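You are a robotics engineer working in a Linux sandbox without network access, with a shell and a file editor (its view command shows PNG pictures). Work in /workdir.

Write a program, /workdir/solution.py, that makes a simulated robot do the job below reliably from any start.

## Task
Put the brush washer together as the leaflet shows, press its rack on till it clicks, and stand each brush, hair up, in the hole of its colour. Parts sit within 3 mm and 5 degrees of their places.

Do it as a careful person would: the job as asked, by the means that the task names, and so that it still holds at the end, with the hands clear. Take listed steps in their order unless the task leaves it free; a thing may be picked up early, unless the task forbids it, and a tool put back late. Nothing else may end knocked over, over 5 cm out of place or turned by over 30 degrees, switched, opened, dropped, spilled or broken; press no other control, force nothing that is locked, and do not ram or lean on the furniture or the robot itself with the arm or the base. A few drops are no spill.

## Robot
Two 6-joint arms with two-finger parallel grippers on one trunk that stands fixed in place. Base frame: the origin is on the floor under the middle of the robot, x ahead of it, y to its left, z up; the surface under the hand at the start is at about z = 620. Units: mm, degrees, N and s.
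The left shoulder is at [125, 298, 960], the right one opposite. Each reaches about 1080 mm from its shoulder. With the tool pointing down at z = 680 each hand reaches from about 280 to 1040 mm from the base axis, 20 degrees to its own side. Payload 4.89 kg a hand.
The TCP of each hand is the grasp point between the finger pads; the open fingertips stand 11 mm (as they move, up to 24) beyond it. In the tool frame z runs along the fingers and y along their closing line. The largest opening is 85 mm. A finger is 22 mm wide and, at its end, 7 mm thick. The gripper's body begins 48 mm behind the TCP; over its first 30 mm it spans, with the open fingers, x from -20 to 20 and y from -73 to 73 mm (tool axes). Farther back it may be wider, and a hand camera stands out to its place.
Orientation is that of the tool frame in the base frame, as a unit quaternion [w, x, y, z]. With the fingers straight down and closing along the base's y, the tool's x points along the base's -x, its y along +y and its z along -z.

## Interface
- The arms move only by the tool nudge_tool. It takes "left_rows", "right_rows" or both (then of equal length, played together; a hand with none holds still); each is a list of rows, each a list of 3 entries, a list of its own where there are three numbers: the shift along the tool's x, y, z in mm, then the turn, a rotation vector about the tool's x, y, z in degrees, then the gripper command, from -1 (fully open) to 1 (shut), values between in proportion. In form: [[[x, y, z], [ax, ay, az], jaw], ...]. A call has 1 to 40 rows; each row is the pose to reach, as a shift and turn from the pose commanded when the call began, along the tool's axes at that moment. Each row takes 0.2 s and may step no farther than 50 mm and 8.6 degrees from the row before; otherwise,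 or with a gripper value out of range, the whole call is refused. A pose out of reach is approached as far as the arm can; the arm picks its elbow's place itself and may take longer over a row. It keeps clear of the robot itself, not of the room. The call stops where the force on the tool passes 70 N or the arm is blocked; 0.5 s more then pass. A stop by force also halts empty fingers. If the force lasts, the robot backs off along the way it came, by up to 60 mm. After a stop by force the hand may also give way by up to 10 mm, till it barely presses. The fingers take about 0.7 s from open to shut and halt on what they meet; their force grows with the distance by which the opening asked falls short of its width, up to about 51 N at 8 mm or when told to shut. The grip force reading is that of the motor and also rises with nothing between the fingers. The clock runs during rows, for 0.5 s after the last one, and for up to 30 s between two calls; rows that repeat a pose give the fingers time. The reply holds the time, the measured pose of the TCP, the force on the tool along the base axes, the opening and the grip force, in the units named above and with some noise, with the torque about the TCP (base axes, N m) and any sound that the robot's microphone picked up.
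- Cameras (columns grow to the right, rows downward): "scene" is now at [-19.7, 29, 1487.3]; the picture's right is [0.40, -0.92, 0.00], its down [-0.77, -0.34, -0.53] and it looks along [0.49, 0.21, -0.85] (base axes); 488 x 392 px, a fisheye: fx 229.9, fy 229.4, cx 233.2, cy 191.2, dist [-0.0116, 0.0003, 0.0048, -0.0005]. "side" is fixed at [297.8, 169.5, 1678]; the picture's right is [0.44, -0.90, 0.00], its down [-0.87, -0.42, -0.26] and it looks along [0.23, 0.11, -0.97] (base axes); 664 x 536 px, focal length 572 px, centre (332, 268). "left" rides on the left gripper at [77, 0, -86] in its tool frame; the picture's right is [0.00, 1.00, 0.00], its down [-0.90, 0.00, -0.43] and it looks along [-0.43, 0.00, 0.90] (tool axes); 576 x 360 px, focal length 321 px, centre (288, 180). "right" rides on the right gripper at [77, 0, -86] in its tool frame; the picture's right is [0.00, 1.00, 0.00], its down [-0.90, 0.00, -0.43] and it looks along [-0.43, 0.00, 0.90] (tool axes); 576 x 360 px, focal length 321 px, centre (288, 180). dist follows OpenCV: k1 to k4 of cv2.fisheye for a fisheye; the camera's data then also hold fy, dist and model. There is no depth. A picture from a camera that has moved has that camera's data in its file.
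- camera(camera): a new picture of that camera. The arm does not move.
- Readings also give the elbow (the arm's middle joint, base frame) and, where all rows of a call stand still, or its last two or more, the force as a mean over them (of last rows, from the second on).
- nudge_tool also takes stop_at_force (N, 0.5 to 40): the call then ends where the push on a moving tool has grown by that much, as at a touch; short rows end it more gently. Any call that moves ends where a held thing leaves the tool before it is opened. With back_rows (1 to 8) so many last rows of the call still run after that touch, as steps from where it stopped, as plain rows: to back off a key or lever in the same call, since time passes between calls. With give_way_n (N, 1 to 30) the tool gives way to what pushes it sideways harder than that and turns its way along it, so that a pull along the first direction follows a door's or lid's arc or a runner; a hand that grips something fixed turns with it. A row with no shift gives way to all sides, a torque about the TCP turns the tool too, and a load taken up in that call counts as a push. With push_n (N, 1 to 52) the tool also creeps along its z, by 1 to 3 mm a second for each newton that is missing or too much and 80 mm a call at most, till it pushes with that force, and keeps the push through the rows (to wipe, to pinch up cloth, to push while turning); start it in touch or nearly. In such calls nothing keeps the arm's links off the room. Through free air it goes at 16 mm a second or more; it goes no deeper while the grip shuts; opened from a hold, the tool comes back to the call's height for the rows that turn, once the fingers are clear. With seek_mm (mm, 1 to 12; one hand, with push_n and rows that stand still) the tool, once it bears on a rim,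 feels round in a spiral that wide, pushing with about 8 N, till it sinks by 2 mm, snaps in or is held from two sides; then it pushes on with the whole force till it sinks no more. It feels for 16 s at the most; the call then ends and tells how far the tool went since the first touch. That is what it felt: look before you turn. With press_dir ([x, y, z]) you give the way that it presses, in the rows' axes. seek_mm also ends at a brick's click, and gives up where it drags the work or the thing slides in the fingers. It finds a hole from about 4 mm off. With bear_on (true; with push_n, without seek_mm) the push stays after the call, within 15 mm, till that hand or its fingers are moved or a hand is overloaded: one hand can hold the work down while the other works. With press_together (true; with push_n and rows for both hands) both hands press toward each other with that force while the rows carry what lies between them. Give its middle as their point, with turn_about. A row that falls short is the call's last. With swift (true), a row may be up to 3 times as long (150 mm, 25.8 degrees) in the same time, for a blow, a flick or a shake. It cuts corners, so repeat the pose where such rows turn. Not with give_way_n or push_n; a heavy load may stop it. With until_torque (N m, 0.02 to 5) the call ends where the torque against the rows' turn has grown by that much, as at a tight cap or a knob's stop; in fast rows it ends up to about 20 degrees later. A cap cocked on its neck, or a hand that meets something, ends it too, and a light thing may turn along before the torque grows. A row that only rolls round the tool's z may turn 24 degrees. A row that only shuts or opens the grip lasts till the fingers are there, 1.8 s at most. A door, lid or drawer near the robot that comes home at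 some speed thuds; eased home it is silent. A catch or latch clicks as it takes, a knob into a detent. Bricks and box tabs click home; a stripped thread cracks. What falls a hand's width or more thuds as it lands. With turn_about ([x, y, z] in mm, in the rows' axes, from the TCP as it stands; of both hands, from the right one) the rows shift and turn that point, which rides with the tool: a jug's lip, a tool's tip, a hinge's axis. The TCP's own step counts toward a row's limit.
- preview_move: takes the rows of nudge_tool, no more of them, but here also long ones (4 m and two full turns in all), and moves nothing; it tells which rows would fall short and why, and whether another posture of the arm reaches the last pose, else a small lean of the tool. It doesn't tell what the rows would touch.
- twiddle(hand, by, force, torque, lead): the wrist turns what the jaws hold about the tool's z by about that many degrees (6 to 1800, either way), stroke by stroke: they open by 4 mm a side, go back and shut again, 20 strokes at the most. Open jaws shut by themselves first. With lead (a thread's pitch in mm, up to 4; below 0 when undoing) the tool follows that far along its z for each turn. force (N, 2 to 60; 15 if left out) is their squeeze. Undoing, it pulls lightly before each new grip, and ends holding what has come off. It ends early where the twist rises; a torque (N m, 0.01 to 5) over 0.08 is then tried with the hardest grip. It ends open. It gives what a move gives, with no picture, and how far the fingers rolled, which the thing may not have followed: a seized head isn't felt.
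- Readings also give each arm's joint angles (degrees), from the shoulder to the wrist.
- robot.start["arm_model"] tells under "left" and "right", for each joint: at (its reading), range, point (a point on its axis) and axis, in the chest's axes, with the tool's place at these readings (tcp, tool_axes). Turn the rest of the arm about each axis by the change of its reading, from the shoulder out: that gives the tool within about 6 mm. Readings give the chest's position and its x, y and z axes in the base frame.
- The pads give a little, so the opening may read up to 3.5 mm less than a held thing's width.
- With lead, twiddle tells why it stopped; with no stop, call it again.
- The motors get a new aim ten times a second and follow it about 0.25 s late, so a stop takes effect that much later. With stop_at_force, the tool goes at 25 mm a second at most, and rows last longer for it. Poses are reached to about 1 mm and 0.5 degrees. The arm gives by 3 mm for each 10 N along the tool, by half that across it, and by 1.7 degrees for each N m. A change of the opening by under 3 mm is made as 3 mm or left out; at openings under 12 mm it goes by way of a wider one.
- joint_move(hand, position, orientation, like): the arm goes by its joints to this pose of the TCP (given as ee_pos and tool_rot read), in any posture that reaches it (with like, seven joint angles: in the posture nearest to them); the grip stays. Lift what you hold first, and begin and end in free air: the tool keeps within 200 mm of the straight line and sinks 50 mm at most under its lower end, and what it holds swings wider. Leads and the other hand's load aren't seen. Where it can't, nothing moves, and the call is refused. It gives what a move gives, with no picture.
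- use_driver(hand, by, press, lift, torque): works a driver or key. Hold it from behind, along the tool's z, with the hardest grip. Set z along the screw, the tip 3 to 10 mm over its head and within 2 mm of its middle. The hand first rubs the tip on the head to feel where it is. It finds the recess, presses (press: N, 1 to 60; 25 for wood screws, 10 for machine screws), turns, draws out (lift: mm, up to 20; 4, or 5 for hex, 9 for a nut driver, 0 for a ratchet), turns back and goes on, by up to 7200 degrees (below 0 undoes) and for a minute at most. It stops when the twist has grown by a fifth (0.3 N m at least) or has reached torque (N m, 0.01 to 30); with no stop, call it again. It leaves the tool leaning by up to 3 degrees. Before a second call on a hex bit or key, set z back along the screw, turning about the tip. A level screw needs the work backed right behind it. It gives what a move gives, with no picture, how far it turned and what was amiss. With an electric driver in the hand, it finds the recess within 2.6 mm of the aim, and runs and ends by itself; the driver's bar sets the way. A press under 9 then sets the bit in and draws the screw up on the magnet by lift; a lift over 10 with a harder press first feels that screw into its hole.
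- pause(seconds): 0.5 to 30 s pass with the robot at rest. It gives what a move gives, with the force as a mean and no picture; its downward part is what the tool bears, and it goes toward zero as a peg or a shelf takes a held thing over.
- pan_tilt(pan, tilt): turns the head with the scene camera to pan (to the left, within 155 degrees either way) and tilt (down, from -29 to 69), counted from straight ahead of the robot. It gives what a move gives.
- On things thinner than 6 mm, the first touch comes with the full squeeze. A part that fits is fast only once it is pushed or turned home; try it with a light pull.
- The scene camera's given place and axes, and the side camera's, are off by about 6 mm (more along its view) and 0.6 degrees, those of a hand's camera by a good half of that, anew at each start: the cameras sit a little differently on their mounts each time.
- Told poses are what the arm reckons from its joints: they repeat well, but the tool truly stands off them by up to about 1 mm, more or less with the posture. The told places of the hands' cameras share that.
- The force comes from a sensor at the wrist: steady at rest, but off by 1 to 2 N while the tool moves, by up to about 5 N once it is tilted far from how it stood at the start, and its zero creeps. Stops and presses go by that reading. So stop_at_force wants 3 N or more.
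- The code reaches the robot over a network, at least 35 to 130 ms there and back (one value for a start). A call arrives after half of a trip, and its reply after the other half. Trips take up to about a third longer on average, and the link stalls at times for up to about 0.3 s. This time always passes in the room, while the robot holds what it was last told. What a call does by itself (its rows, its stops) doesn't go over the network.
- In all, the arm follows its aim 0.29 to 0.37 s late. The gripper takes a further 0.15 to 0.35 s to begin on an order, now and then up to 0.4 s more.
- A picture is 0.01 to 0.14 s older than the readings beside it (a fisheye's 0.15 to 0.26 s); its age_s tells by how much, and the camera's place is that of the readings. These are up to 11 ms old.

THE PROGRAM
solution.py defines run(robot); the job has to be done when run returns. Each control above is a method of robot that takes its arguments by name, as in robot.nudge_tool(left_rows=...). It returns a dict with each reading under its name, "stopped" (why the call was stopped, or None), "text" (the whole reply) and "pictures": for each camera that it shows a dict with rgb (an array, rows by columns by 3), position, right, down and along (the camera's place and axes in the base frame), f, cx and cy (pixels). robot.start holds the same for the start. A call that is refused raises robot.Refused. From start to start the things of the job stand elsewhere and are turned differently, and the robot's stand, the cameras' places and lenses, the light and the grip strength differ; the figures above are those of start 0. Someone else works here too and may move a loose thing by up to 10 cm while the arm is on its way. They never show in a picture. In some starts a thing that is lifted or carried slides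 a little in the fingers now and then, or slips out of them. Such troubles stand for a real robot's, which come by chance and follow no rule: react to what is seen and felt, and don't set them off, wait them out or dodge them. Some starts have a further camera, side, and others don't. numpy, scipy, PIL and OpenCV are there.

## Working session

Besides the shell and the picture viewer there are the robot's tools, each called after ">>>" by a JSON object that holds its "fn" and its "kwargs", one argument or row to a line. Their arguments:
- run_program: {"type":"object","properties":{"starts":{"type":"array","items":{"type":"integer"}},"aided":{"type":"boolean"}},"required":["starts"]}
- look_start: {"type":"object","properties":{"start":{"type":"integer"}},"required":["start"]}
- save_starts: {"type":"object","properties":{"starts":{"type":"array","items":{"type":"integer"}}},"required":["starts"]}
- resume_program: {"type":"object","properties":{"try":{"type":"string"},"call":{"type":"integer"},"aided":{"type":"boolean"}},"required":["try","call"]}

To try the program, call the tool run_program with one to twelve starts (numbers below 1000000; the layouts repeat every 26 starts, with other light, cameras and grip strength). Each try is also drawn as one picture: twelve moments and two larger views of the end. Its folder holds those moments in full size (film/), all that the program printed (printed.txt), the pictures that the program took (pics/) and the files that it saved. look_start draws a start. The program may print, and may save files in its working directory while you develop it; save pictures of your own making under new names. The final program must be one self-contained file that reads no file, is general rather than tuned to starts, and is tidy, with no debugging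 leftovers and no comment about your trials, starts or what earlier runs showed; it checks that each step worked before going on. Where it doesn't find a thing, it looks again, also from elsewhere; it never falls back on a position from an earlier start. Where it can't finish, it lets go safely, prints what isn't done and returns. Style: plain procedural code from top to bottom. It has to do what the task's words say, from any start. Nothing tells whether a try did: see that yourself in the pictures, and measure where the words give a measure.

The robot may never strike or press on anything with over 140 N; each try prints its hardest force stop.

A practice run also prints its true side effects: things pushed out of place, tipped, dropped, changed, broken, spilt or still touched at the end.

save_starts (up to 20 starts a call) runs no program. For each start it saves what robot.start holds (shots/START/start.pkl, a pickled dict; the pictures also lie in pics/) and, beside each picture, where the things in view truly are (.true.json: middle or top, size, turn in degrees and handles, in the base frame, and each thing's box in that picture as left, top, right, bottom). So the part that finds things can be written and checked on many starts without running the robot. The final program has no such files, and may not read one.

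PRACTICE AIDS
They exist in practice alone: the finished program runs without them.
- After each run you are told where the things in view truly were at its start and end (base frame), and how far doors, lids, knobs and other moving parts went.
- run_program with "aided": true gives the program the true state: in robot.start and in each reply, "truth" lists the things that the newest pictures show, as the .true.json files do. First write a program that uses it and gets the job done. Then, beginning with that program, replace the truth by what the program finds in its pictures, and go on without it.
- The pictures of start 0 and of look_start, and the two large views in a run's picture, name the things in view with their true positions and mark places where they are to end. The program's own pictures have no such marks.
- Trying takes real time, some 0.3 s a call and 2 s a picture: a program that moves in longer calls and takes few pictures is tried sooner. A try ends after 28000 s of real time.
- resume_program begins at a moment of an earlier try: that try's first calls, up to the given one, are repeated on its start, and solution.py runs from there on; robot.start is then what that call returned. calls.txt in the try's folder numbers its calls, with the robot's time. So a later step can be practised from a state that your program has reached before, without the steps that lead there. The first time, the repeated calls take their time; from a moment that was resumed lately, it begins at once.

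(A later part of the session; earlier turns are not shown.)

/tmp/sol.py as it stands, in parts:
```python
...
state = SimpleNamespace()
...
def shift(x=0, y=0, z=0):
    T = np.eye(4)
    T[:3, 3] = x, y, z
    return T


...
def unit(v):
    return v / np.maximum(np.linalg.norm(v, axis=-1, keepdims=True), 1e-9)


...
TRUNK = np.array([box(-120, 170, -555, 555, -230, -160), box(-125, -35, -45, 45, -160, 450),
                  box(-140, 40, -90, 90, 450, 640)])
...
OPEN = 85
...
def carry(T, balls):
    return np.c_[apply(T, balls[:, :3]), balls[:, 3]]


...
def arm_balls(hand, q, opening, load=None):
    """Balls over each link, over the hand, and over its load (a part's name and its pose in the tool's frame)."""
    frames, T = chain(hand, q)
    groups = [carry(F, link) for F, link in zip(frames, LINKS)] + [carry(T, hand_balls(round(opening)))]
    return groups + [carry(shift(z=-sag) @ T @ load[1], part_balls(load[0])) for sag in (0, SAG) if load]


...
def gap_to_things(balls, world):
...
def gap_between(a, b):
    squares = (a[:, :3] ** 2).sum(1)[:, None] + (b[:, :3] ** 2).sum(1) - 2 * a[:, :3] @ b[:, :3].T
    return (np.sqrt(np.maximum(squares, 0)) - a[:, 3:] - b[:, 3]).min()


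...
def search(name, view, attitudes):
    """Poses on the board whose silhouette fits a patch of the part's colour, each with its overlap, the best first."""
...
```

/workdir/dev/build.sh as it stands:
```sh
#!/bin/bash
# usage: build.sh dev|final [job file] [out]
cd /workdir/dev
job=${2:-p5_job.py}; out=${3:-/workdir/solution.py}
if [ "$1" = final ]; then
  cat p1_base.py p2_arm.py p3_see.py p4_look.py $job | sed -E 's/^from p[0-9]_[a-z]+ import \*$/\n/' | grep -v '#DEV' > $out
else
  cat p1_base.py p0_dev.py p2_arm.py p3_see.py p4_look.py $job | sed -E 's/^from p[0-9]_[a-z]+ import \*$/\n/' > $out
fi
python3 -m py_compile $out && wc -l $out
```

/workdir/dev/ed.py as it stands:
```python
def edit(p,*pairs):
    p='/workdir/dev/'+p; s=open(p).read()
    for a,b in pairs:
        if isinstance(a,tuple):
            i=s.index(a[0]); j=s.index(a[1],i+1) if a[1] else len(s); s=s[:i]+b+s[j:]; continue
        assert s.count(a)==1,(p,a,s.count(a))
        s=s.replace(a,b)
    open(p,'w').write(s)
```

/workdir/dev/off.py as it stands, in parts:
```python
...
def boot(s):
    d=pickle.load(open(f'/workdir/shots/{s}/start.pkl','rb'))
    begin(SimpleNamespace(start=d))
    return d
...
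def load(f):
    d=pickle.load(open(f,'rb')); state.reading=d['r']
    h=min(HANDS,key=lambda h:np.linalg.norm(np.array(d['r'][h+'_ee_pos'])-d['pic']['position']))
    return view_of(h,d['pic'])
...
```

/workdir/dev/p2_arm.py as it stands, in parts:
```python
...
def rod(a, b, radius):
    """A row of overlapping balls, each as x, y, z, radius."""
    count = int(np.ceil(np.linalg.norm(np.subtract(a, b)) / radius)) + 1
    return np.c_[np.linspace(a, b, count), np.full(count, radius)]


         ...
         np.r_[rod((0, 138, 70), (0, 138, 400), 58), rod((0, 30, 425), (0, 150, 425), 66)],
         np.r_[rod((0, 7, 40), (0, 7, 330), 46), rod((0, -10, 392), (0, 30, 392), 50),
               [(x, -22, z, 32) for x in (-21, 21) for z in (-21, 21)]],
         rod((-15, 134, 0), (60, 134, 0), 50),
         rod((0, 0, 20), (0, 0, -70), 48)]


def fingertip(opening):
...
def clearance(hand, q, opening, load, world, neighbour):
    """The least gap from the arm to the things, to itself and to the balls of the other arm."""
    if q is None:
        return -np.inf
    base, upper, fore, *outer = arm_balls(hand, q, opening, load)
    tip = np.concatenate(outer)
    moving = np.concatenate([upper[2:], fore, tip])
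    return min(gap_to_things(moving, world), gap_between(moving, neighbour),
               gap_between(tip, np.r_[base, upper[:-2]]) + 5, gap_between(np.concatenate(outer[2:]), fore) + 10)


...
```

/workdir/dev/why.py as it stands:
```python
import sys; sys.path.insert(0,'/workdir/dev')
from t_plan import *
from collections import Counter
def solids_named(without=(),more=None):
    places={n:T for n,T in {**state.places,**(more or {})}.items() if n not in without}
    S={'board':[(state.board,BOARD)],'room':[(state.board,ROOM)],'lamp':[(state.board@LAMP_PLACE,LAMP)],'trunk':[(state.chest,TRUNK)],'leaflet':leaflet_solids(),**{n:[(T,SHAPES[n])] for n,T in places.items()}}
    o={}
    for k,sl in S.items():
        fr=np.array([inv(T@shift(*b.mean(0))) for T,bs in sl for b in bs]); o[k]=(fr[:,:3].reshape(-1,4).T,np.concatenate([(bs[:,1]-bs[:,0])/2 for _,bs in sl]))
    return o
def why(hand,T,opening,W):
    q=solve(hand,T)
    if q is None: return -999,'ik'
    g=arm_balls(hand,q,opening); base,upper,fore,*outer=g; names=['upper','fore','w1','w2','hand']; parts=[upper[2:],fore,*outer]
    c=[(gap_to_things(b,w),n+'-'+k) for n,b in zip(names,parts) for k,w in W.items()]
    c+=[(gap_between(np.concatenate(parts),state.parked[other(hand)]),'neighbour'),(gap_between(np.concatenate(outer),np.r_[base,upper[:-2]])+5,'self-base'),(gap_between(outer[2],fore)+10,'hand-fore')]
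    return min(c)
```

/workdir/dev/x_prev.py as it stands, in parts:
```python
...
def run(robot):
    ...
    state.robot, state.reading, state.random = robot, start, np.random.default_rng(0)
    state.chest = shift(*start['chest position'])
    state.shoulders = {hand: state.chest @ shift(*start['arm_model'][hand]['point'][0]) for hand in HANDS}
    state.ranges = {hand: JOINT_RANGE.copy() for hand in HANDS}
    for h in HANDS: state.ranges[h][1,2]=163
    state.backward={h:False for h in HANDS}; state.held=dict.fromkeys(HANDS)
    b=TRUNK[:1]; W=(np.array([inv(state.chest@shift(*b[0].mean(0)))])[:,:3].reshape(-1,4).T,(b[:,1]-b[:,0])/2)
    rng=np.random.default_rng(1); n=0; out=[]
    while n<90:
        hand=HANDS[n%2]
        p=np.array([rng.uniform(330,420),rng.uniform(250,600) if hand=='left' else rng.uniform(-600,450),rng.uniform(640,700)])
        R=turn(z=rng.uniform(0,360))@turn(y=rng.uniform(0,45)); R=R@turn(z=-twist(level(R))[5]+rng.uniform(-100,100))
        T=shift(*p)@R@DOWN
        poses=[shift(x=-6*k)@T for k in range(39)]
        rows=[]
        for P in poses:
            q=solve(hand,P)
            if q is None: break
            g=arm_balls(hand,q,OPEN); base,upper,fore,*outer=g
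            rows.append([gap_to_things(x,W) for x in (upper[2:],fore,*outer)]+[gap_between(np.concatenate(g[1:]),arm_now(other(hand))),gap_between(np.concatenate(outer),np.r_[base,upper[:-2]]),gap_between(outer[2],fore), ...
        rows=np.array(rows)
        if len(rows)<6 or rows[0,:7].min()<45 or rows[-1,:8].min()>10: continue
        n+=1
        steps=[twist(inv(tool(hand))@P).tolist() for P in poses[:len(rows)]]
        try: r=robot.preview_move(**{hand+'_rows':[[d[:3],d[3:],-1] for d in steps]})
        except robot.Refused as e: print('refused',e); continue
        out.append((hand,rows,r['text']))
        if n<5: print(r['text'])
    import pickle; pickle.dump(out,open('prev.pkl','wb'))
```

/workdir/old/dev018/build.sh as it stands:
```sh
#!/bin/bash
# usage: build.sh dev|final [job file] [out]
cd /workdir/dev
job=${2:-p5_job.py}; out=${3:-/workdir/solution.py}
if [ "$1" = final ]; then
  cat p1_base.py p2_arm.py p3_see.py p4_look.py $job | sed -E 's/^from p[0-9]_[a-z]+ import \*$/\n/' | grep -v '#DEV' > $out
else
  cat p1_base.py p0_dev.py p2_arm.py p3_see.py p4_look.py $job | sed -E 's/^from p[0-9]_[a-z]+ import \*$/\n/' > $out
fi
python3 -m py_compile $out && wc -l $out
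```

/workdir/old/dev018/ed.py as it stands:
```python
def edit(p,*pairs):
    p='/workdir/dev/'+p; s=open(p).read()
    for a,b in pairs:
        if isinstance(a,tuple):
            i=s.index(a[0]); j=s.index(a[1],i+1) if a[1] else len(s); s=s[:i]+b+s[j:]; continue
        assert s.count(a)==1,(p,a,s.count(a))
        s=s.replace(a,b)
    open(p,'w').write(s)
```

>>> {"fn": "run_program", "kwargs": {
  "starts": [17]
}}

```text
start 17: the program ran to its end; ended at 7 s after 90 calls; force stops 0; side effects: none; picture: runs/019_start17/film.png
truly, at the start (base frame, mm): long divider middle [301.0, 714.0, 672.0], turned -135.0 degrees; short divider middle [241.0, 653.0, 672.0], turned -45.0 degrees; scrub plate middle [174.0, 815.0, 670.0], turned -9.0 degrees; wiper comb middle [262.0, 538.0, 644.0], turned -46.0 degrees; flat wash brush middle [583.0, 273.0, 649.0], turned -45.0 degrees; stippling brush middle [540.0, 317.0, 649.0], turned -45.0 degrees; pointed brush middle [626.0, 231.0, 649.0], turned -45.0 degrees; brush rack middle [664.0, 420.0, 646.0], turned -39.0 degrees
truly, at the end (base frame, mm): long divider middle [301.0, 714.0, 672.0], turned -135.0 degrees; short divider middle [241.0, 653.0, 672.0], turned -45.0 degrees; scrub plate middle [174.0, 815.0, 670.0], turned -9.0 degrees; wiper comb middle [262.0, 538.0, 644.0], turned -46.0 degrees; flat wash brush middle [583.0, 273.0, 649.0], turned -45.0 degrees; stippling brush middle [540.0, 317.0, 649.0], turned -45.0 degrees; pointed brush middle [626.0, 231.0, 649.0], turned -45.0 degrees; brush rack middle [664.0, 420.0, 646.0], turned -39.0 degrees
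left hand would fall short: row 22, 23, 24, 25, 26, 27, 28, 29, 30 (row 22: the arm would meet the robot's body; short by 5.0 mm and 0.0 degrees; no clear posture reaches the last pose from here; it does with the tool turned by [-14.0, 4.0, 4.0] degrees about the base axes)
right hand would fall short: row 37, 38, 39 (row 37: the arm would meet the robot's body; short by 3.0 mm and 0.0 degrees; no clear posture reaches the last pose from here; it does with the tool turned by [-10.0, 9.0, 6.0] degrees about the base axes)
left hand would fall short: row 18, 19, 20, 21 (row 18: the arm would meet the robot's body; short by 8.0 mm and 0.0 degrees; no clear posture reaches the last pose from here; it does with the tool turned by [-15.0, -1.0, 0.0] degrees about the base axes)
right hand would fall short: row 23, 24, 25, 26 (row 23: the arm would meet the robot's body; short by 8.0 mm and 0.0 degrees; no clear posture reaches the last pose from here; it does with the tool turned by [2.0, 13.0, 7.0] degrees about the base axes)
```

```bash
cd /workdir && python3 - <<'E'
import pickle,re,numpy as np
np.set_printoptions(precision=0,suppress=True,linewidth=200)
out=pickle.load(open('runs/019_start17/prev.pkl','rb'))
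names='upper fore w1 w2 hand nb self hf'.split(); res={}
for hand,rows,text in out:
    m=re.search(r'\(row (\d+): ([^;]*);',text)
    if not m: k=len(rows)-1; j=rows[k,:8].argmin(); res.setdefault('none '+names[j],[]).append(round(rows[k,j])); continue
    k=int(m[1])-1; j=rows[k,:8].argmin()
    res.setdefault(m[2][:40]+' '+names[j],[]).append((round(rows[k,j]),round(rows[k,8])) if 'body' not in m[2] else round(rows[k,j]))
for k,v in res.items(): print(k,sorted(v))
E
```

```text
the arm would meet the robot's body hand [-34, -33, -32, -32, -32, -32, -31, -31, -31, -30, -29, -29, -28, -27, -27, -26, -26, -25, -24, -23, -19, -18, -17, -16, -16, -16, -16, -15, -14, -14, -14, -14, -13, -13, -13, -13, -12, -12, -12, -11, -10, -10, -9, -6, -3, -1, 0, 3, 4, 7, 12, 12, 25]
the arm would meet the robot's body self [10, 12, 13, 14, 14, 15, 15, 16, 16, 16, 17, 17, 17, 17, 18, 18, 19, 20, 22, 31, 31, 32, 45, 49, 52]
the arm would meet the robot's body fore [5, 21]
the arm would meet the robot's body hf [48, 84]
the arm would meet the robot's body w1 [-16, -12]
the arm would meet the other arm nb [(-16, 49), (-13, 56)]
none hand [-21, -16, -13, -2]
```

```bash
cd /workdir && python3 - <<'E'
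import pickle,re,numpy as np
np.set_printoptions(precision=0,suppress=True,linewidth=200)
out=pickle.load(open('runs/019_start17/prev.pkl','rb'))
print('upper fore w1 w2 hand nb self hf elbow')
L=[]
for hand,rows,text in out:
    m=re.search(r'\(row (\d+): ([^;]*);',text)
    if not m: continue
    k=int(m[1])-1
    L.append((hand,rows[k,4],k,rows[k]))
for h,_,k,r in sorted(L,key=lambda e:e[:2]):
    if r[4]>-11: print(h,k,r)
print([ (h[0],int(r[4]),int(r[6])) for h,_,k,r in L if r[4]<=-11])
E
grep -n "body" runs/018_start16/log.txt | cut -c1-330
```

```text
upper fore w1 w2 hand nb self hf elbow
left 21 [252.  75. 100.  68. -10. 503.   9.  72. 161.]
left 29 [252.  80.  64.  17.  -9. 609.  13.  92. 160.]
left 29 [257.  82. 104.  63.  -6. 520.  10.  70. 160.]
left 22 [243.  74.  77.  82.  -3. 432.  13.  77. 160.]
left 23 [263.  97.  88.  42.   3. 578.   9.  92. 160.]
left 20 [254.  90.  87.  85.   4. 389.  18.  76. 159.]
left 22 [254.  76.  97.  84.   7. 522.  14.  58. 160.]
left 21 [233.  39.  68.  74.  12. 547.  37.  58. 157.]
left 14 [234.  61.  66.  82.  23. 438.  15.  66. 160.]
left 27 [225.  33.  57. 102.  25. 462.  43.  37. 156.]
left 16 [268. 107. 129. 100.  30. 486.  10.  92. 160.]
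left 8 [252.  78.  97. 113.  33. 474.  14.  81. 160.]
left 12 [247.  66.  89.  78.  36. 537.  13.  86. 160.]
left 11 [242.  69.  78. 102.  43. 445.  19.  70. 159.]
left 14 [255.  83. 102. 119.  44. 474.  12.  92. 160.]
left 13 [262.  91. 107.  91.  45. 545.  16.  81. 160.]
left 23 [240.  64.  75.  97.  45. 446.  17.  85. 160.]
left 18 [247.  66.  89. 103.  48. 506.  17.  78. 160.]
left 22 [243.  64.  82. 101.  50. 465.  17.  78. 160.]
left 15 [238.  48.  71.  86.  56. 550.  31.  81. 158.]
left 8 [243.  60.  82.  95.  57. 521.  18.  79. 160.]
left 17 [233.  53.  63. 110.  59. 453.  22.  77. 159.]
left 16 [208.  21.  30. 109.  60. 440.  62.  44. 153.]
left 14 [235.  43.  64.  70.  64. 561.  32. 107. 157.]
left 7 [252.  72.  94. 113.  64. 507.  20.  76. 159.]
left 17 [251.  71.  92. 100.  65. 528.  15.  88. 160.]
left 11 [250.  72.  92.  88.  66. 545.  14.  96. 160.]
left 0 [245.  73.  86. 150.  80. 447.  45.  88. 155.]
left 0 [230.  58.  54. 121.  83. 428.  52.  48. 154.]
left 0 [256. 104. 100. 137.  87. 415.  52.  64. 154.]
left 0 [250.  89.  79. 122.  91. 391.  49.  74. 154.]
left 0 [253. 117. 105. 160. 115. 400.  85.  84. 148.]
right 30 [255.  88. 102.  69. -10. 592.  23.  85. 158.]
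right 26 [172. 195. 131.  91.  -7. -16. 275.  91.  49.]
right 19 [190.  81. -12.  46.  -4.  85. 284.  83.  87.]
right 19 [224.  50.  48.  45.  -1. 550.  22.  99. 159.]
right 22 [259.  88.  87.  45.   0. 702.   8.  88. 161.]
right 14 [231.  57.  56.  43.  12. 521.  20.  75. 160.]
right 22 [173. 162.  90.  77.  14. -13. 277.  89.  56.]
right 16 [212.   5.  45. 100.  24. 618.  61.  36. 153.]
right 17 [260.  87. 105.  75.  30. 684.  16.  75. 160.]
right 13 [161.  82. -16.  28.  31.  98. 265.  92.  78.]
right 7 [243.  74.  70.  85.  31. 550.  18.  54. 160.]
right 19 [246.  66.  85. 109.  34. 640.  17.  63. 160.]
right 10 [225.  50.  42.  95.  85. 556.  31.  65. 158.]
right 11 [261.  90. 110. 126.  87. 642.  16.  85. 160.]
[('r', -31, 121), ('r', -13, 275), ('l', -32, 104), ('r', -34, 220), ('l', -14, 13), ('r', -17, 247), ('r', -15, 250), ('r', -26, 81), ('r', -28, 283), ('r', -14, 245), ('r', -32, 43), ('r', -12, 245), ('r', -17, 248), ('r', -28, 126), ('l', -31, 26), ('r', -14, 206), ('r', -31, 267), ('l', -31, 119), ('l', -13, 38), ('r', -29, 224), ('r', -13, 18), ('r', -27, 50), ('r', -12, 151), ('l', -11, 73), ('r', -15, 168), ('r', -27, 66), ('r', -24, 157), ('r', -13, 267), ('r', -15, 74), ('l', -12, 23), ('r', -27, 265), ('r', -12, 54), ('r', -16, 267), ('r', -14, 281), ('r', -32, 57), ('l', -25, 38), ('l', -18, 33), ('r', -23, 266), ('r', -23, 12), ('r', -30, 229)]
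431: 628.1 c220 nudge left 10 {'stop_at_force': 6} off 17.00 0.30 [ 0.1 -2.9  0.7] 48.30 [-145.   47.  146.  169.   48.   77.] left hand out of reach, approached as far as the arm can: row 7 (row 7: the arm would meet the robot's body; short by 3.0 mm and 0.0 degrees)
432: 629.9 c221 nudge left 38 {'stop_at_force': 4} off 26.30 0.30 [ 0.4 -2.8  0.8] 48.30 [-145.   47.  146.  169.   48.   77.] left hand out of reach, approached as far as the arm can: row 5 (row 5: the arm would meet the robot's body; short by 3.0 mm and 0.0 degrees)
461: 702.4 c239 nudge left 10 {'stop_at_force': 6} off 12.70 0.20 [ 0.1 -2.9  1. ] 39.10 [-148.   47.  146.  166.   50. -106.] left hand out of reach, approached as far as the arm can: row 8 (row 8: the arm would meet the robot's body; short by 3.0 mm and 0.0 degrees)
462: 704.2 c240 nudge left 30 {'stop_at_force': 4} off 20.10 0.20 [ 0.5 -2.7  1.4] 39.10 [-148.   47.  146.  166.   50. -106.] left hand out of reach, approached as far as the arm can: row 5 (row 5: the arm would meet the robot's body; short by 3.0 mm and 0.0 degrees)
```

```bash
cd /workdir && python3 - <<'E'
s=open('dev/x_prev.py').read()
s=s.replace("gap_between(outer[2],fore),q[2]])","gap_between(outer[2],fore),*q])").replace("while n<90","while n<260").replace("if n<5: print(r['text'])","pass")
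s=s.replace("rng.uniform(640,700)])","rng.uniform(640,700) if n%4<2 else rng.uniform(640,900)])").replace("rng.uniform(0,45))","rng.uniform(0,62))")
s=s.replace("poses=[shift(x=-6*k)@T for k in range(39)]","u=unit(np.r_[(state.shoulders[hand][:2,3]-p[:2]),0]) if n%3==0 else np.array([-1,0,0]); poses=[shift(*u*6*k)@T for k in range(39)]")
s=s.replace("rows[-1,:8].min()>10","rows[-1,:8].min()>25")
open('dev/x_prev.py','w').write(s)
E
dev/build.sh dev x_prev.py
```

```text
1278 /workdir/solution.py
```

>>> {"fn": "run_program", "kwargs": {
  "starts": [17]
}}

```text
start 17: the program ran to its end; ended at 20 s after 260 calls; force stops 0; side effects: none; picture: runs/020_start17/film.png
truly, at the start (base frame, mm): long divider middle [301.0, 714.0, 672.0], turned -135.0 degrees; short divider middle [241.0, 653.0, 672.0], turned -45.0 degrees; scrub plate middle [174.0, 815.0, 670.0], turned -9.0 degrees; wiper comb middle [262.0, 538.0, 644.0], turned -46.0 degrees; flat wash brush middle [583.0, 273.0, 649.0], turned -45.0 degrees; stippling brush middle [540.0, 317.0, 649.0], turned -45.0 degrees; pointed brush middle [626.0, 231.0, 649.0], turned -45.0 degrees; brush rack middle [664.0, 420.0, 646.0], turned -39.0 degrees
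truly, at the end (base frame, mm): long divider middle [301.0, 714.0, 672.0], turned -135.0 degrees; short divider middle [241.0, 653.0, 672.0], turned -45.0 degrees; scrub plate middle [174.0, 815.0, 670.0], turned -9.0 degrees; wiper comb middle [262.0, 538.0, 644.0], turned -46.0 degrees; flat wash brush middle [583.0, 273.0, 649.0], turned -45.0 degrees; stippling brush middle [540.0, 317.0, 649.0], turned -45.0 degrees; pointed brush middle [626.0, 231.0, 649.0], turned -45.0 degrees; brush rack middle [664.0, 420.0, 646.0], turned -39.0 degrees
```

```bash
cd /workdir && cat > dev/x2.py <<'E'
import sys; sys.path.insert(0,'/workdir/dev')
from t_plan import *
np.set_printoptions(precision=0)
boot(17)
out=pickle.load(open('/workdir/runs/020_start17/prev.pkl','rb'))
def W(b): return (np.array([inv(state.chest@shift(*x.mean(0))) for x in b])[:,:3].reshape(-1,4).T,(b[:,1]-b[:,0])/2)
L=[]
for hand,rows,text in out:
    m=re.search(r'\(row (\d+): ([^;]*);',text)
    if not m: continue
    k=int(m[1])-1
    if k==0 or 'body' not in m[2]: continue
    q=rows[k,8:]; base,upper,fore,w1,w2,hd=arm_balls(hand,q,OPEN)
    col=base[:4]
    f=[gap_to_things(fore,W(TRUNK[:1])),gap_to_things(w1,W(TRUNK[:1])),gap_to_things(w2,W(TRUNK[:1])),gap_to_things(hd,W(TRUNK[:1])),gap_between(fore,col),gap_between(w1,base),gap_between(w2,base),gap_between(hd,base),gap_between(np.r_[w1,w2,hd],upper[:-2]),gap_between(hd,fore)]
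    L.append(np.r_[f,q[:3]])
L=np.array(L); print(len(L)); print('T:fore w1 w2 hand | base: fore w1 w2 hand | upper hf | q')
rest=L[(L[:,3]>-5)&(L[:,:3].min(1)>-5)]
print(rest[np.argsort(rest[:,4])][::2])
print(np.percentile(L[L[:,3]<=-5][:,3],[0,25,50,75,100]))
E
timeout 200 python3 dev/x2.py
```

```text
222
T:fore w1 w2 hand | base: fore w1 w2 hand | upper hf | q
[[225. 229. 166.  33.  11.  26.  71.   5.  16.  56. -52. -28. 160.]
 [152. 158. 156.  59.  11.  10. 119.  80.   5.  74. -25.   6. 161.]
 [209. 204. 186.  73.  12.  19. 124.  77.  13.  67.  38. -20. 160.]
 [225. 223. 165.  73.  13.  31.  57.  23.  20.  95. -44. -27. 159.]
 [184. 192. 150.  57.  14.  19. 109.  74.  11.  74. -60.  -8. 160.]
 [ 57.  72.  86.  -3.  14.  15. 125.  51.  14.  64. -22.  45. 160.]
 [198. 207. 165.  60.  15.  23.  98. 100.  14.  88. -52. -14. 160.]
 [144. 144.  93.  18.  16.  13. 124. 111.   8.  88.  19.   9. 161.]
 [ 82.  99.  78.   2.  16.  13. 118.  66.   8. 101. -25.  35. 161.]
 [ 67.  76.  89.  23.  16.  16. 130.  92.  14.  65. -14.  41. 160.]
 [ 63.  81.  66.  46.  17.  17. 132. 127.  14.  95. -67.  42. 160.]
 [178. 177. 158.  69.  17.  20. 118.  62.  13.  55.  -3.  -4. 160.]
 [ 73.  93. 105.  55.  18.  16. 128. 135.  15.  79. -48.  38. 160.]
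 [189. 165. 114.   6.  18.  28.  80.   4.  18.   2.  11.  -9. 159.]
 [ 61.  85.  87.  21.  19.  19. 132. 117.  17.  72. -48.  42. 160.]
 [ 93. 101.  96.   3.  19.  13. 128.  69.   9.  76. -13.  31. 161.]
 [164. 176. 139.  60.  19.  21. 101.  38.  13.  95. -27.   1. 160.]
 [161. 154. 151.  56.  19.  18. 132. 161.  16.  89.  35.   3. 160.]
 [ 65.  81. 110.  33.  19.  19. 129.  80.  18.  57. -28.  41. 160.]
 [168. 182. 150.  56.  19.  22. 106.  89.  14.  92. -41.  -0. 160.]
 [139. 156. 128.  43.  20.  17. 116.  88.  10.  84. -37.  11. 160.]
 [160. 174. 136.  33.  20.  21. 111.  72.  13.  75. -36.   3. 160.]
 [ 37.  59. 129. 100.  20.  37. 109. 172.  37.  64. -40.  50. 158.]
 [182. 193. 149.  54.  20.  24. 109.  65.  16.  89. -58.  -6. 159.]
 [ 44.  67. 106.  47.  20.  30. 125. 106.  30.  55. -42.  48. 158.]
 [ 58.  78.  88.  68.  20.  21. 131. 132.  20.  91. -60.  43. 159.]
 [ 74.  84.  71.  37.  21.  18. 134. 153.  15. 105. -73.  37. 160.]
 [175. 183. 126.  -2.  21.  26.  92.  33.  17.  69. -24.  -3. 159.]
 [134. 150. 142.  49.  21.  16. 127.  81.  12.  82. -42.  13. 160.]
 [ 71.  92. 112.  60.  21.  20. 130. 128.  19.  73. -44.  38. 160.]
 [ 43.  66. 103.  35.  22.  30. 136. 104.  28.  37. -31.  48. 158.]
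 [ 92. 108.  97.  72.  22.  16. 132. 148.  13.  97. -64.  30. 160.]
 [ 76. 100.  93.  33.  22.  19. 135. 106.  16.  77. -49.  36. 160.]
 [136. 130. 130.  65.  22.  18. 130. 137.  16.  37.  27.  13. 160.]
 [118. 117. 110.  34.  23.  15. 130.  91.  11.  82.  -2.  21. 160.]
 [ 81. 101. 107.  61.  23.  19. 135. 146.  16. 105. -60.  34. 160.]
 [ 44.  68.  85.  10.  23.  31. 125.  72.  27.  29. -27.  48. 158.]
 [121. 130.  83.  14.  24.  19. 117.  92.  12.  86. -61.  19. 160.]
 [121. 117.  81.  18.  24.  18. 120.  76.  12. 115.   2.  20. 160.]
 [ 45.  73. 110.  77.  25.  31. 138. 146.  30.  81. -44.  47. 158.]
 [ 99.  95.  87.  29.  25.  18. 127. 172.  18.  88.  21.  27. 160.]
 [ 45.  69.  92.  25.  25.  33. 135. 115.  32.  72. -58.  47. 158.]
 [ 34.  23.  89.  76.  26.  45. 130. 199.  44. 101.   7.  52. 156.]
 [ 96. 110. 144.  74.  27.  20. 130. 131.  19.  52. -31.  28. 160.]
 [ 92. 108.  93.  46.  28.  21. 136. 105.  18.  80. -63.  30. 159.]
 [ 47.  54. 122.  56.  28.  37. 141. 129.  35.  94. -13.  48. 157.]
 [ 46.  76.  74.  41.  30.  35. 126. 107.  28.  98. -55.  46. 157.]
 [ 37.  46. 123.  91.  35.  50. 157. 173.  46. 115. -12.  51. 155.]
 [224. 200. 137.  56.  36.  52.  68. -15.  40. 106. -84. -19. 156.]
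 [ 17.  38. 101.  39.  40.  64. 145. 115.  58.  22. -16.  57. 153.]
 [254. 254. 194.  78.  43.  60.  81. -11.  48.  93. -58. -31. 155.]
 [286. 286. 238. 107.  45.  66.  85.  -6.  46.  87. -59. -48. 154.]
 [267. 260. 188.  48.  49.  70.  64. -21.  42.  61. -42. -34. 154.]
 [282. 272. 206.  66.  56.  78.  73. -10.  63.  38. -16. -39. 153.]
 [221. 211. 143.  57.  72.  85.  91.  16.  71.  85. -59. -10. 152.]
 [289. 276. 205.  73.  88. 109.  95.   1.  72.  69.  -9. -28. 148.]
 [201. 210. 139.   8.  94. 104. 111.  14.  53.  75. -29.   2. 149.]
 [222. 221. 154.  39. 101. 113. 123.  16.  94.  27. -15.  -0. 147.]
 [119. 119.  90.  -3. 137. 136. 188. 111. 115.  84. -87.  35. 143.]]
[-37. -26. -15. -12.  -5.]
```

```bash
cd /workdir && cat > dev/x2.py <<'E'
import sys; sys.path.insert(0,'/workdir/dev')
from t_plan import *
np.set_printoptions(precision=0)
boot(17)
out=pickle.load(open('/workdir/runs/020_start17/prev.pkl','rb'))
def W(b): return (np.array([inv(state.chest@shift(*x.mean(0))) for x in b])[:,:3].reshape(-1,4).T,(b[:,1]-b[:,0])/2)
L=[]
for hand,rows,text in out:
    m=re.search(r'\(row (\d+): ([^;]*);',text)
    if not m: continue
    k=int(m[1])-1
    if k==0 or 'body' not in m[2]: continue
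    q=rows[k,8:]; base,upper,fore,w1,w2,hd=arm_balls(hand,q,OPEN)
    if q[2]>158.5: continue
    foot=carry(state.shoulders[hand],np.array([[0,0,-160,0]]))
    f=[gap_to_things(fore,W(TRUNK[:1])),gap_to_things(np.r_[w1,w2,hd],W(TRUNK[:1])),gap_between(fore,foot),gap_between(np.r_[w1,w2,hd],foot),gap_between(hd,base),gap_between(hd,upper[:-2]),gap_between(hd,fore)]
    if f[1]>-3: L.append(np.r_[f,q[:3]])
L=np.array(L); print(len(L)); print('T:fore tip | foot: fore tip | hand: base upper fore | q')
print(L[np.argsort(L[:,2])])
E
timeout 200 python3 dev/x2.py
```

```text
39
T:fore tip | foot: fore tip | hand: base upper fore | q
[[ 37.  59. 116. 152. 172. 165.  64. -40.  50. 158.]
 [ 34.  23. 117. 153. 199. 183. 101.   7.  52. 156.]
 [  6.  33. 118. 154. 125. 216.  34. -18.  60. 151.]
 [ 17.  38. 119. 156. 115. 209.  22. -16.  57. 153.]
 [ 44.  47. 120. 155. 106. 178.  55. -42.  48. 158.]
 [ 43.  35. 121. 158. 104. 183.  37. -31.  48. 158.]
 [ 44.  10. 122. 139.  72. 184.  29. -27.  48. 158.]
 [ 29.  40. 122. 158. 136. 205.  51. -13.  53. 154.]
 [ 44.  61. 123. 159. 143. 189.  75. -22.  48. 158.]
 [ 24.  27. 123. 160. 199. 211. 120.  -4.  57. 152.]
 [ 46.  70. 123. 158. 153. 183.  72. -42.  47. 158.]
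 [ 45.  73. 124. 160. 146. 188.  81. -44.  47. 158.]
 [ 43.   4. 124. 152.  88. 189.  45. -44.  47. 158.]
 [ 45.  25. 124. 160. 115. 188.  72. -58.  47. 158.]
 [ 37.  46. 125. 160. 173. 189. 115. -12.  51. 155.]
 [ 47.  54. 125. 160. 129. 192.  94. -13.  48. 157.]
 [ 53.  51. 125. 161. 173. 174. 123.  -2.  46. 158.]
 [ 46.  41. 129. 168. 107. 177.  98. -55.  46. 157.]
 [230.  95. 250. 161.   1.  66.  92. -41. -26. 158.]
 [237.  41. 251. 160.  -6.  64.  65. -79. -32. 158.]
 [224.  56. 252. 178. -15.  44. 106. -84. -19. 156.]
 [253.  46. 262. 151.  -7.  78.  59. -26. -40. 158.]
 [231.  47. 264. 178.  13.  81. 101. -99. -18. 154.]
 [256.  67. 268. 164.  16.  82.  83. -59. -37. 156.]
 [201.   8. 269.  95.  14.  53.  75. -29.   2. 149.]
 [221.  57. 271. 148.  16.  84.  85. -59. -10. 152.]
 [254.  78. 273. 183. -11.  48.  93. -58. -31. 155.]
 [191.   0. 277.  98.  25.  71.  69. -22.  14. 144.]
 [269.  78. 278. 124.   4.  90.  58.   6. -42. 156.]
 [222.  39. 282. 105.  16. 112.  27. -15.  -0. 147.]
 [267.  48. 283. 133. -21.  42.  61. -42. -34. 154.]
 [263.  40. 290. 117. -17.  34.  63.  -6. -25. 152.]
 [286. 107. 291. 211.  -6.  46.  87. -59. -48. 154.]
 [238.  22. 292. 107.   5.  44.  52.  15.  -7. 148.]
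 [286.  86. 292. 169. -11.  48.  83. -25. -47. 154.]
 [282.  66. 295. 135. -10.  63.  38. -16. -39. 153.]
 [252.  26. 296. 114.   3.  73.  65.  -9. -12. 148.]
 [296.  78. 312. 177. -13.  27.  92. -18. -37. 150.]
 [289.  73. 315. 137.   1.  72.  69.  -9. -28. 148.]]
```

```bash
cd /workdir && cat > dev/e1.py <<'E'
from ed import edit
edit('p2_arm.py',
("rod((0, -10, 392), (0, 30, 392), 50),","rod((0, -10, 392), (0, 30, 392), 68),"),
("""    return min(gap_to_things(moving, world), gap_between(moving, neighbour),
               gap_between(tip, np.r_[base, upper[:-2]]) + 5, gap_between(np.concatenate(outer[2:]), fore) + 10)""",
"""    return min(gap_to_things(moving, world), gap_between(moving, neighbour),
               gap_between(fore, carry(state.shoulders[hand], FOOT)), gap_between(tip, np.r_[base, upper[:-2]]) - 16,
               gap_between(np.concatenate(outer[2:]), fore) + 20)"""),
("""         rod((0, 0, 20), (0, 0, -70), 48)]
""","""         rod((0, 0, 20), (0, 0, -70), 48)]
FOOT = np.array([[0, 0, -160, 110]])   # the robot keeps a forearm this far from the foot of its arm
"""))
edit('why.py',("[:-2]])+5,'self-base'),(gap_between(outer[2],fore)+10","[:-2]])-16,'self-base'),(gap_between(fore,carry(state.shoulders[hand],FOOT)),'foot'),(gap_between(outer[2],fore)+20"))
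E
cd dev && python3 e1.py && cd .. && (timeout 560 python3 dev/t_plan.py 0 1 2 3 4 5 6 7 9 10 11 12 13 > /tmp/a.txt 2>&1 & sleep 3; timeout 560 python3 dev/t_plan.py 15 16 18 20 21 22 23 24 25 > /tmp/b.txt 2>&1; wait; cat /tmp/a.txt /tmp/b.txt)
```

```text
0 homes 00 lim107 1s | lon l 1.2(0/0 w4) | sho l 1.2(0/0 w4) | scr l 1.7(0/0 w28) | com l 3.3(0/0 w8) | rac r+ 17.7(35/54 w62) 34s | red r 6.1(44/45 w10) | yel l 6.1(44/45 w10) | gre r 6.1(44/45 w10)
1 homes 40 lim0 2s | lon r 1.5(0/0 w4) | sho r 1.2(0/0 w4) | scr r 5.6(36/36 w28) | com r 3.1(0/0 w8) | rac r+ 16.8(35/54 w62) 26s | red r 6.1(44/45 w10) | yel r 6.1(44/45 w10) | gre r 6.1(44/45 w10)
2 homes 40 lim0 2s | lon r 1.4(8/8 w4) | sho r 1.2(0/0 w4) | scr r 1.7(0/0 w28) | com r 3.4(0/0 w8) | rac r+ 16.7(35/54 w62) 21s | red r 6.1(44/45 w10) | yel r 6.1(44/45 w10) | gre r 6.1(44/45 w10)
3 homes 30 lim0 1s | lon r 1.2(0/0 w4) | sho r 1.2(0/0 w4) | scr r 3.1(18/18 w28) | com r 3.1(0/0 w8) | rac r+ 17.9(35/54 w62) 14s | red r 6.1(44/45 w10) | yel r 6.1(44/45 w10) | gre r 6.1(44/45 w10)
4 homes 30 lim0 2s | lon r 1.5(0/0 w4) | sho r 1.2(0/0 w4) | scr r 10.6(45/45 w28) | com r 3.1(0/0 w8) | rac r+ 16.5(35/54 w62) 24s | red r 6.1(44/45 w10) | yel r 6.1(44/45 w10) | gre r 6.1(44/45 w10)
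5 homes 30 lim0 1s | lon r 1.3(0/0 w4) | sho r 1.2(0/0 w4) | scr r 1.7(0/0 w28) | com r 3.3(0/0 w8) | rac r+ 16.7(35/54 w62) 20s | red r 6.1(44/45 w10) | yel r 6.1(44/45 w10) | gre r 6.1(44/45 w10)
6 homes 30 lim0 2s | lon r 1.5(0/0 w4) | sho r 1.2(0/0 w4) | scr r 5.4(18/18 w6) | com r 3.2(0/0 w8) | rac r+ 17.0(35/54 w62) 17s | red r 6.1(44/45 w10) | yel r 6.1(44/45 w10) | gre r 6.1(44/45 w10)
7 homes 10 lim107 1s | lon l 1.2(0/0 w4) | sho l 1.2(0/0 w4) | scr l 1.6(0/0 w28) | com l 3.1(0/0 w8) | rac r+ 16.6(36/53 w62) 12s | red r 8.0(35/54 w10) | yel r 7.1(35/54 w10) | gre r 6.2(44/45 w10)
9 homes 40 lim0 1s | lon r 1.3(0/0 w4) | sho r 1.2(0/0 w4) | scr r 1.6(0/0 w28) | com r 3.1(0/0 w8) | rac r+ 16.8(35/54 w62) 20s | red r 6.1(44/45 w10) | yel r 6.1(44/45 w10) | gre r 6.1(44/45 w10)
10 homes 00 lim107 1s | lon l 1.2(0/0 w4) | sho l 1.3(0/0 w4) | scr l 1.6(0/0 w28) | com l 3.4(0/0 w8) | rac r+ 16.4(35/54 w62) 35s | red r 6.1(44/45 w10) | yel l 6.1(44/45 w10) | gre r 6.1(44/45 w10)
11 homes 30 lim0 1s | lon r 1.3(0/0 w4) | sho r 1.2(0/0 w4) | scr r 2.9(18/18 w28) | com r 3.1(0/0 w8) | rac r+ 16.3(35/54 w62) 23s | red r 6.1(44/45 w10) | yel r 6.1(44/45 w10) | gre r 6.1(44/45 w10)
12 homes 30 lim0 2s | lon r 1.4(8/8 w4) | sho r 1.2(0/0 w4) | scr r 3.0(18/18 w28) | com r 3.1(0/0 w8) | rac r+ 16.8(35/54 w62) 16s | red r 6.1(44/45 w10) | yel r 6.1(44/45 w10) | gre r 6.1(44/45 w10)
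13 homes 10 lim107 1s | lon l 1.2(0/0 w4) | sho l 1.2(0/0 w4) | scr l 1.6(0/0 w28) | com l 3.3(0/0 w8) | rac r+ 15.9(35/54 w62) 27s | red r 8.0(35/54 w10) | yel r 7.1(35/54 w10) | gre r 6.2(44/45 w10)
15 homes 00 lim107 1s | lon l 1.2(0/0 w4) | sho l 1.2(0/0 w4) | scr l 1.7(0/0 w28) | com l 3.2(0/0 w8) | rac l+ 23.1(44/45 w62) 31s | red r 6.1(44/45 w10) | yel l 6.1(44/45 w10) | gre r 6.1(44/45 w10)
16 homes 20 lim107 1s | lon l 1.7(8/8 w4) | sho l 2.1(8/8 w4) | scr l 2.7(0/0 w28) | com l 4.4(0/0 w8) | rac l+ 16.8(35/54 w62) 17s | red l 6.2(44/45 w10) | yel l 6.3(44/45 w10) | gre l 6.1(35/54 w10)
18 homes 00 lim107 1s | lon l 1.2(0/0 w4) | sho l 1.2(0/0 w4) | scr l 1.6(0/0 w28) | com l 3.3(0/0 w8) | rac l+ 16.5(35/54 w62) 35s | red r 6.1(44/45 w10) | yel l 6.1(44/45 w10) | gre r 6.1(44/45 w10)
20 homes 30 lim0 2s | lon r 1.5(0/0 w4) | sho r 1.2(0/0 w4) | scr r 4.2(36/36 w28) | com r 5.8(27/27 w8) | rac r+ 19.2(36/53 w62) 16s | red r 6.1(44/45 w10) | yel r 6.1(44/45 w10) | gre r 6.1(44/45 w10)
21 homes 30 lim0 2s | lon r 1.5(0/0 w4) | sho r 1.2(0/0 w4) | scr r 5.9(26/26 w6) | com r 3.6(0/0 w8) | rac r+ 16.7(44/45 w62) 14s | red r 6.1(44/45 w10) | yel r 6.1(44/45 w10) | gre r 6.1(44/45 w10)
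22 homes 00 lim107 1s | lon l 1.2(0/0 w4) | sho l 1.2(0/0 w4) | scr l 1.8(0/0 w28) | com l 3.0(0/0 w8) | rac r+ 20.2(36/53 w62) 11s | red r 6.1(44/45 w10) | yel l 6.1(44/45 w10) | gre r 6.1(44/45 w10)
23 homes 10 lim107 1s | lon l 1.2(0/0 w4) | sho l 1.2(0/0 w4) | scr l 1.6(0/0 w28) | com l 3.1(0/0 w8) | rac r+ 15.9(35/54 w62) 26s | red r 8.0(35/54 w10) | yel r 7.1(35/54 w10) | gre r 6.2(44/45 w10)
24 homes 30 lim0 2s | lon r 1.4(8/8 w4) | sho r 1.2(0/0 w4) | scr r 5.1(18/18 w6) | com r 3.3(0/0 w8) | rac r+ 16.4(35/54 w62) 20s | red r 6.1(44/45 w10) | yel r 6.1(44/45 w10) | gre r 6.1(44/45 w10)
25 homes 30 lim0 2s | lon r 1.3(0/0 w4) | sho r 1.2(0/0 w4) | scr r 3.0(18/18 w28) | com r+ 22.1(45/44 w30) 6s | rac r+ 16.6(35/54 w62) 16s | red r 6.1(44/45 w10) | yel r 6.1(44/45 w10) | gre r 6.1(44/45 w10)
```

```bash
cd /workdir && dev/build.sh dev
```

```text
1775 /workdir/solution.py
```

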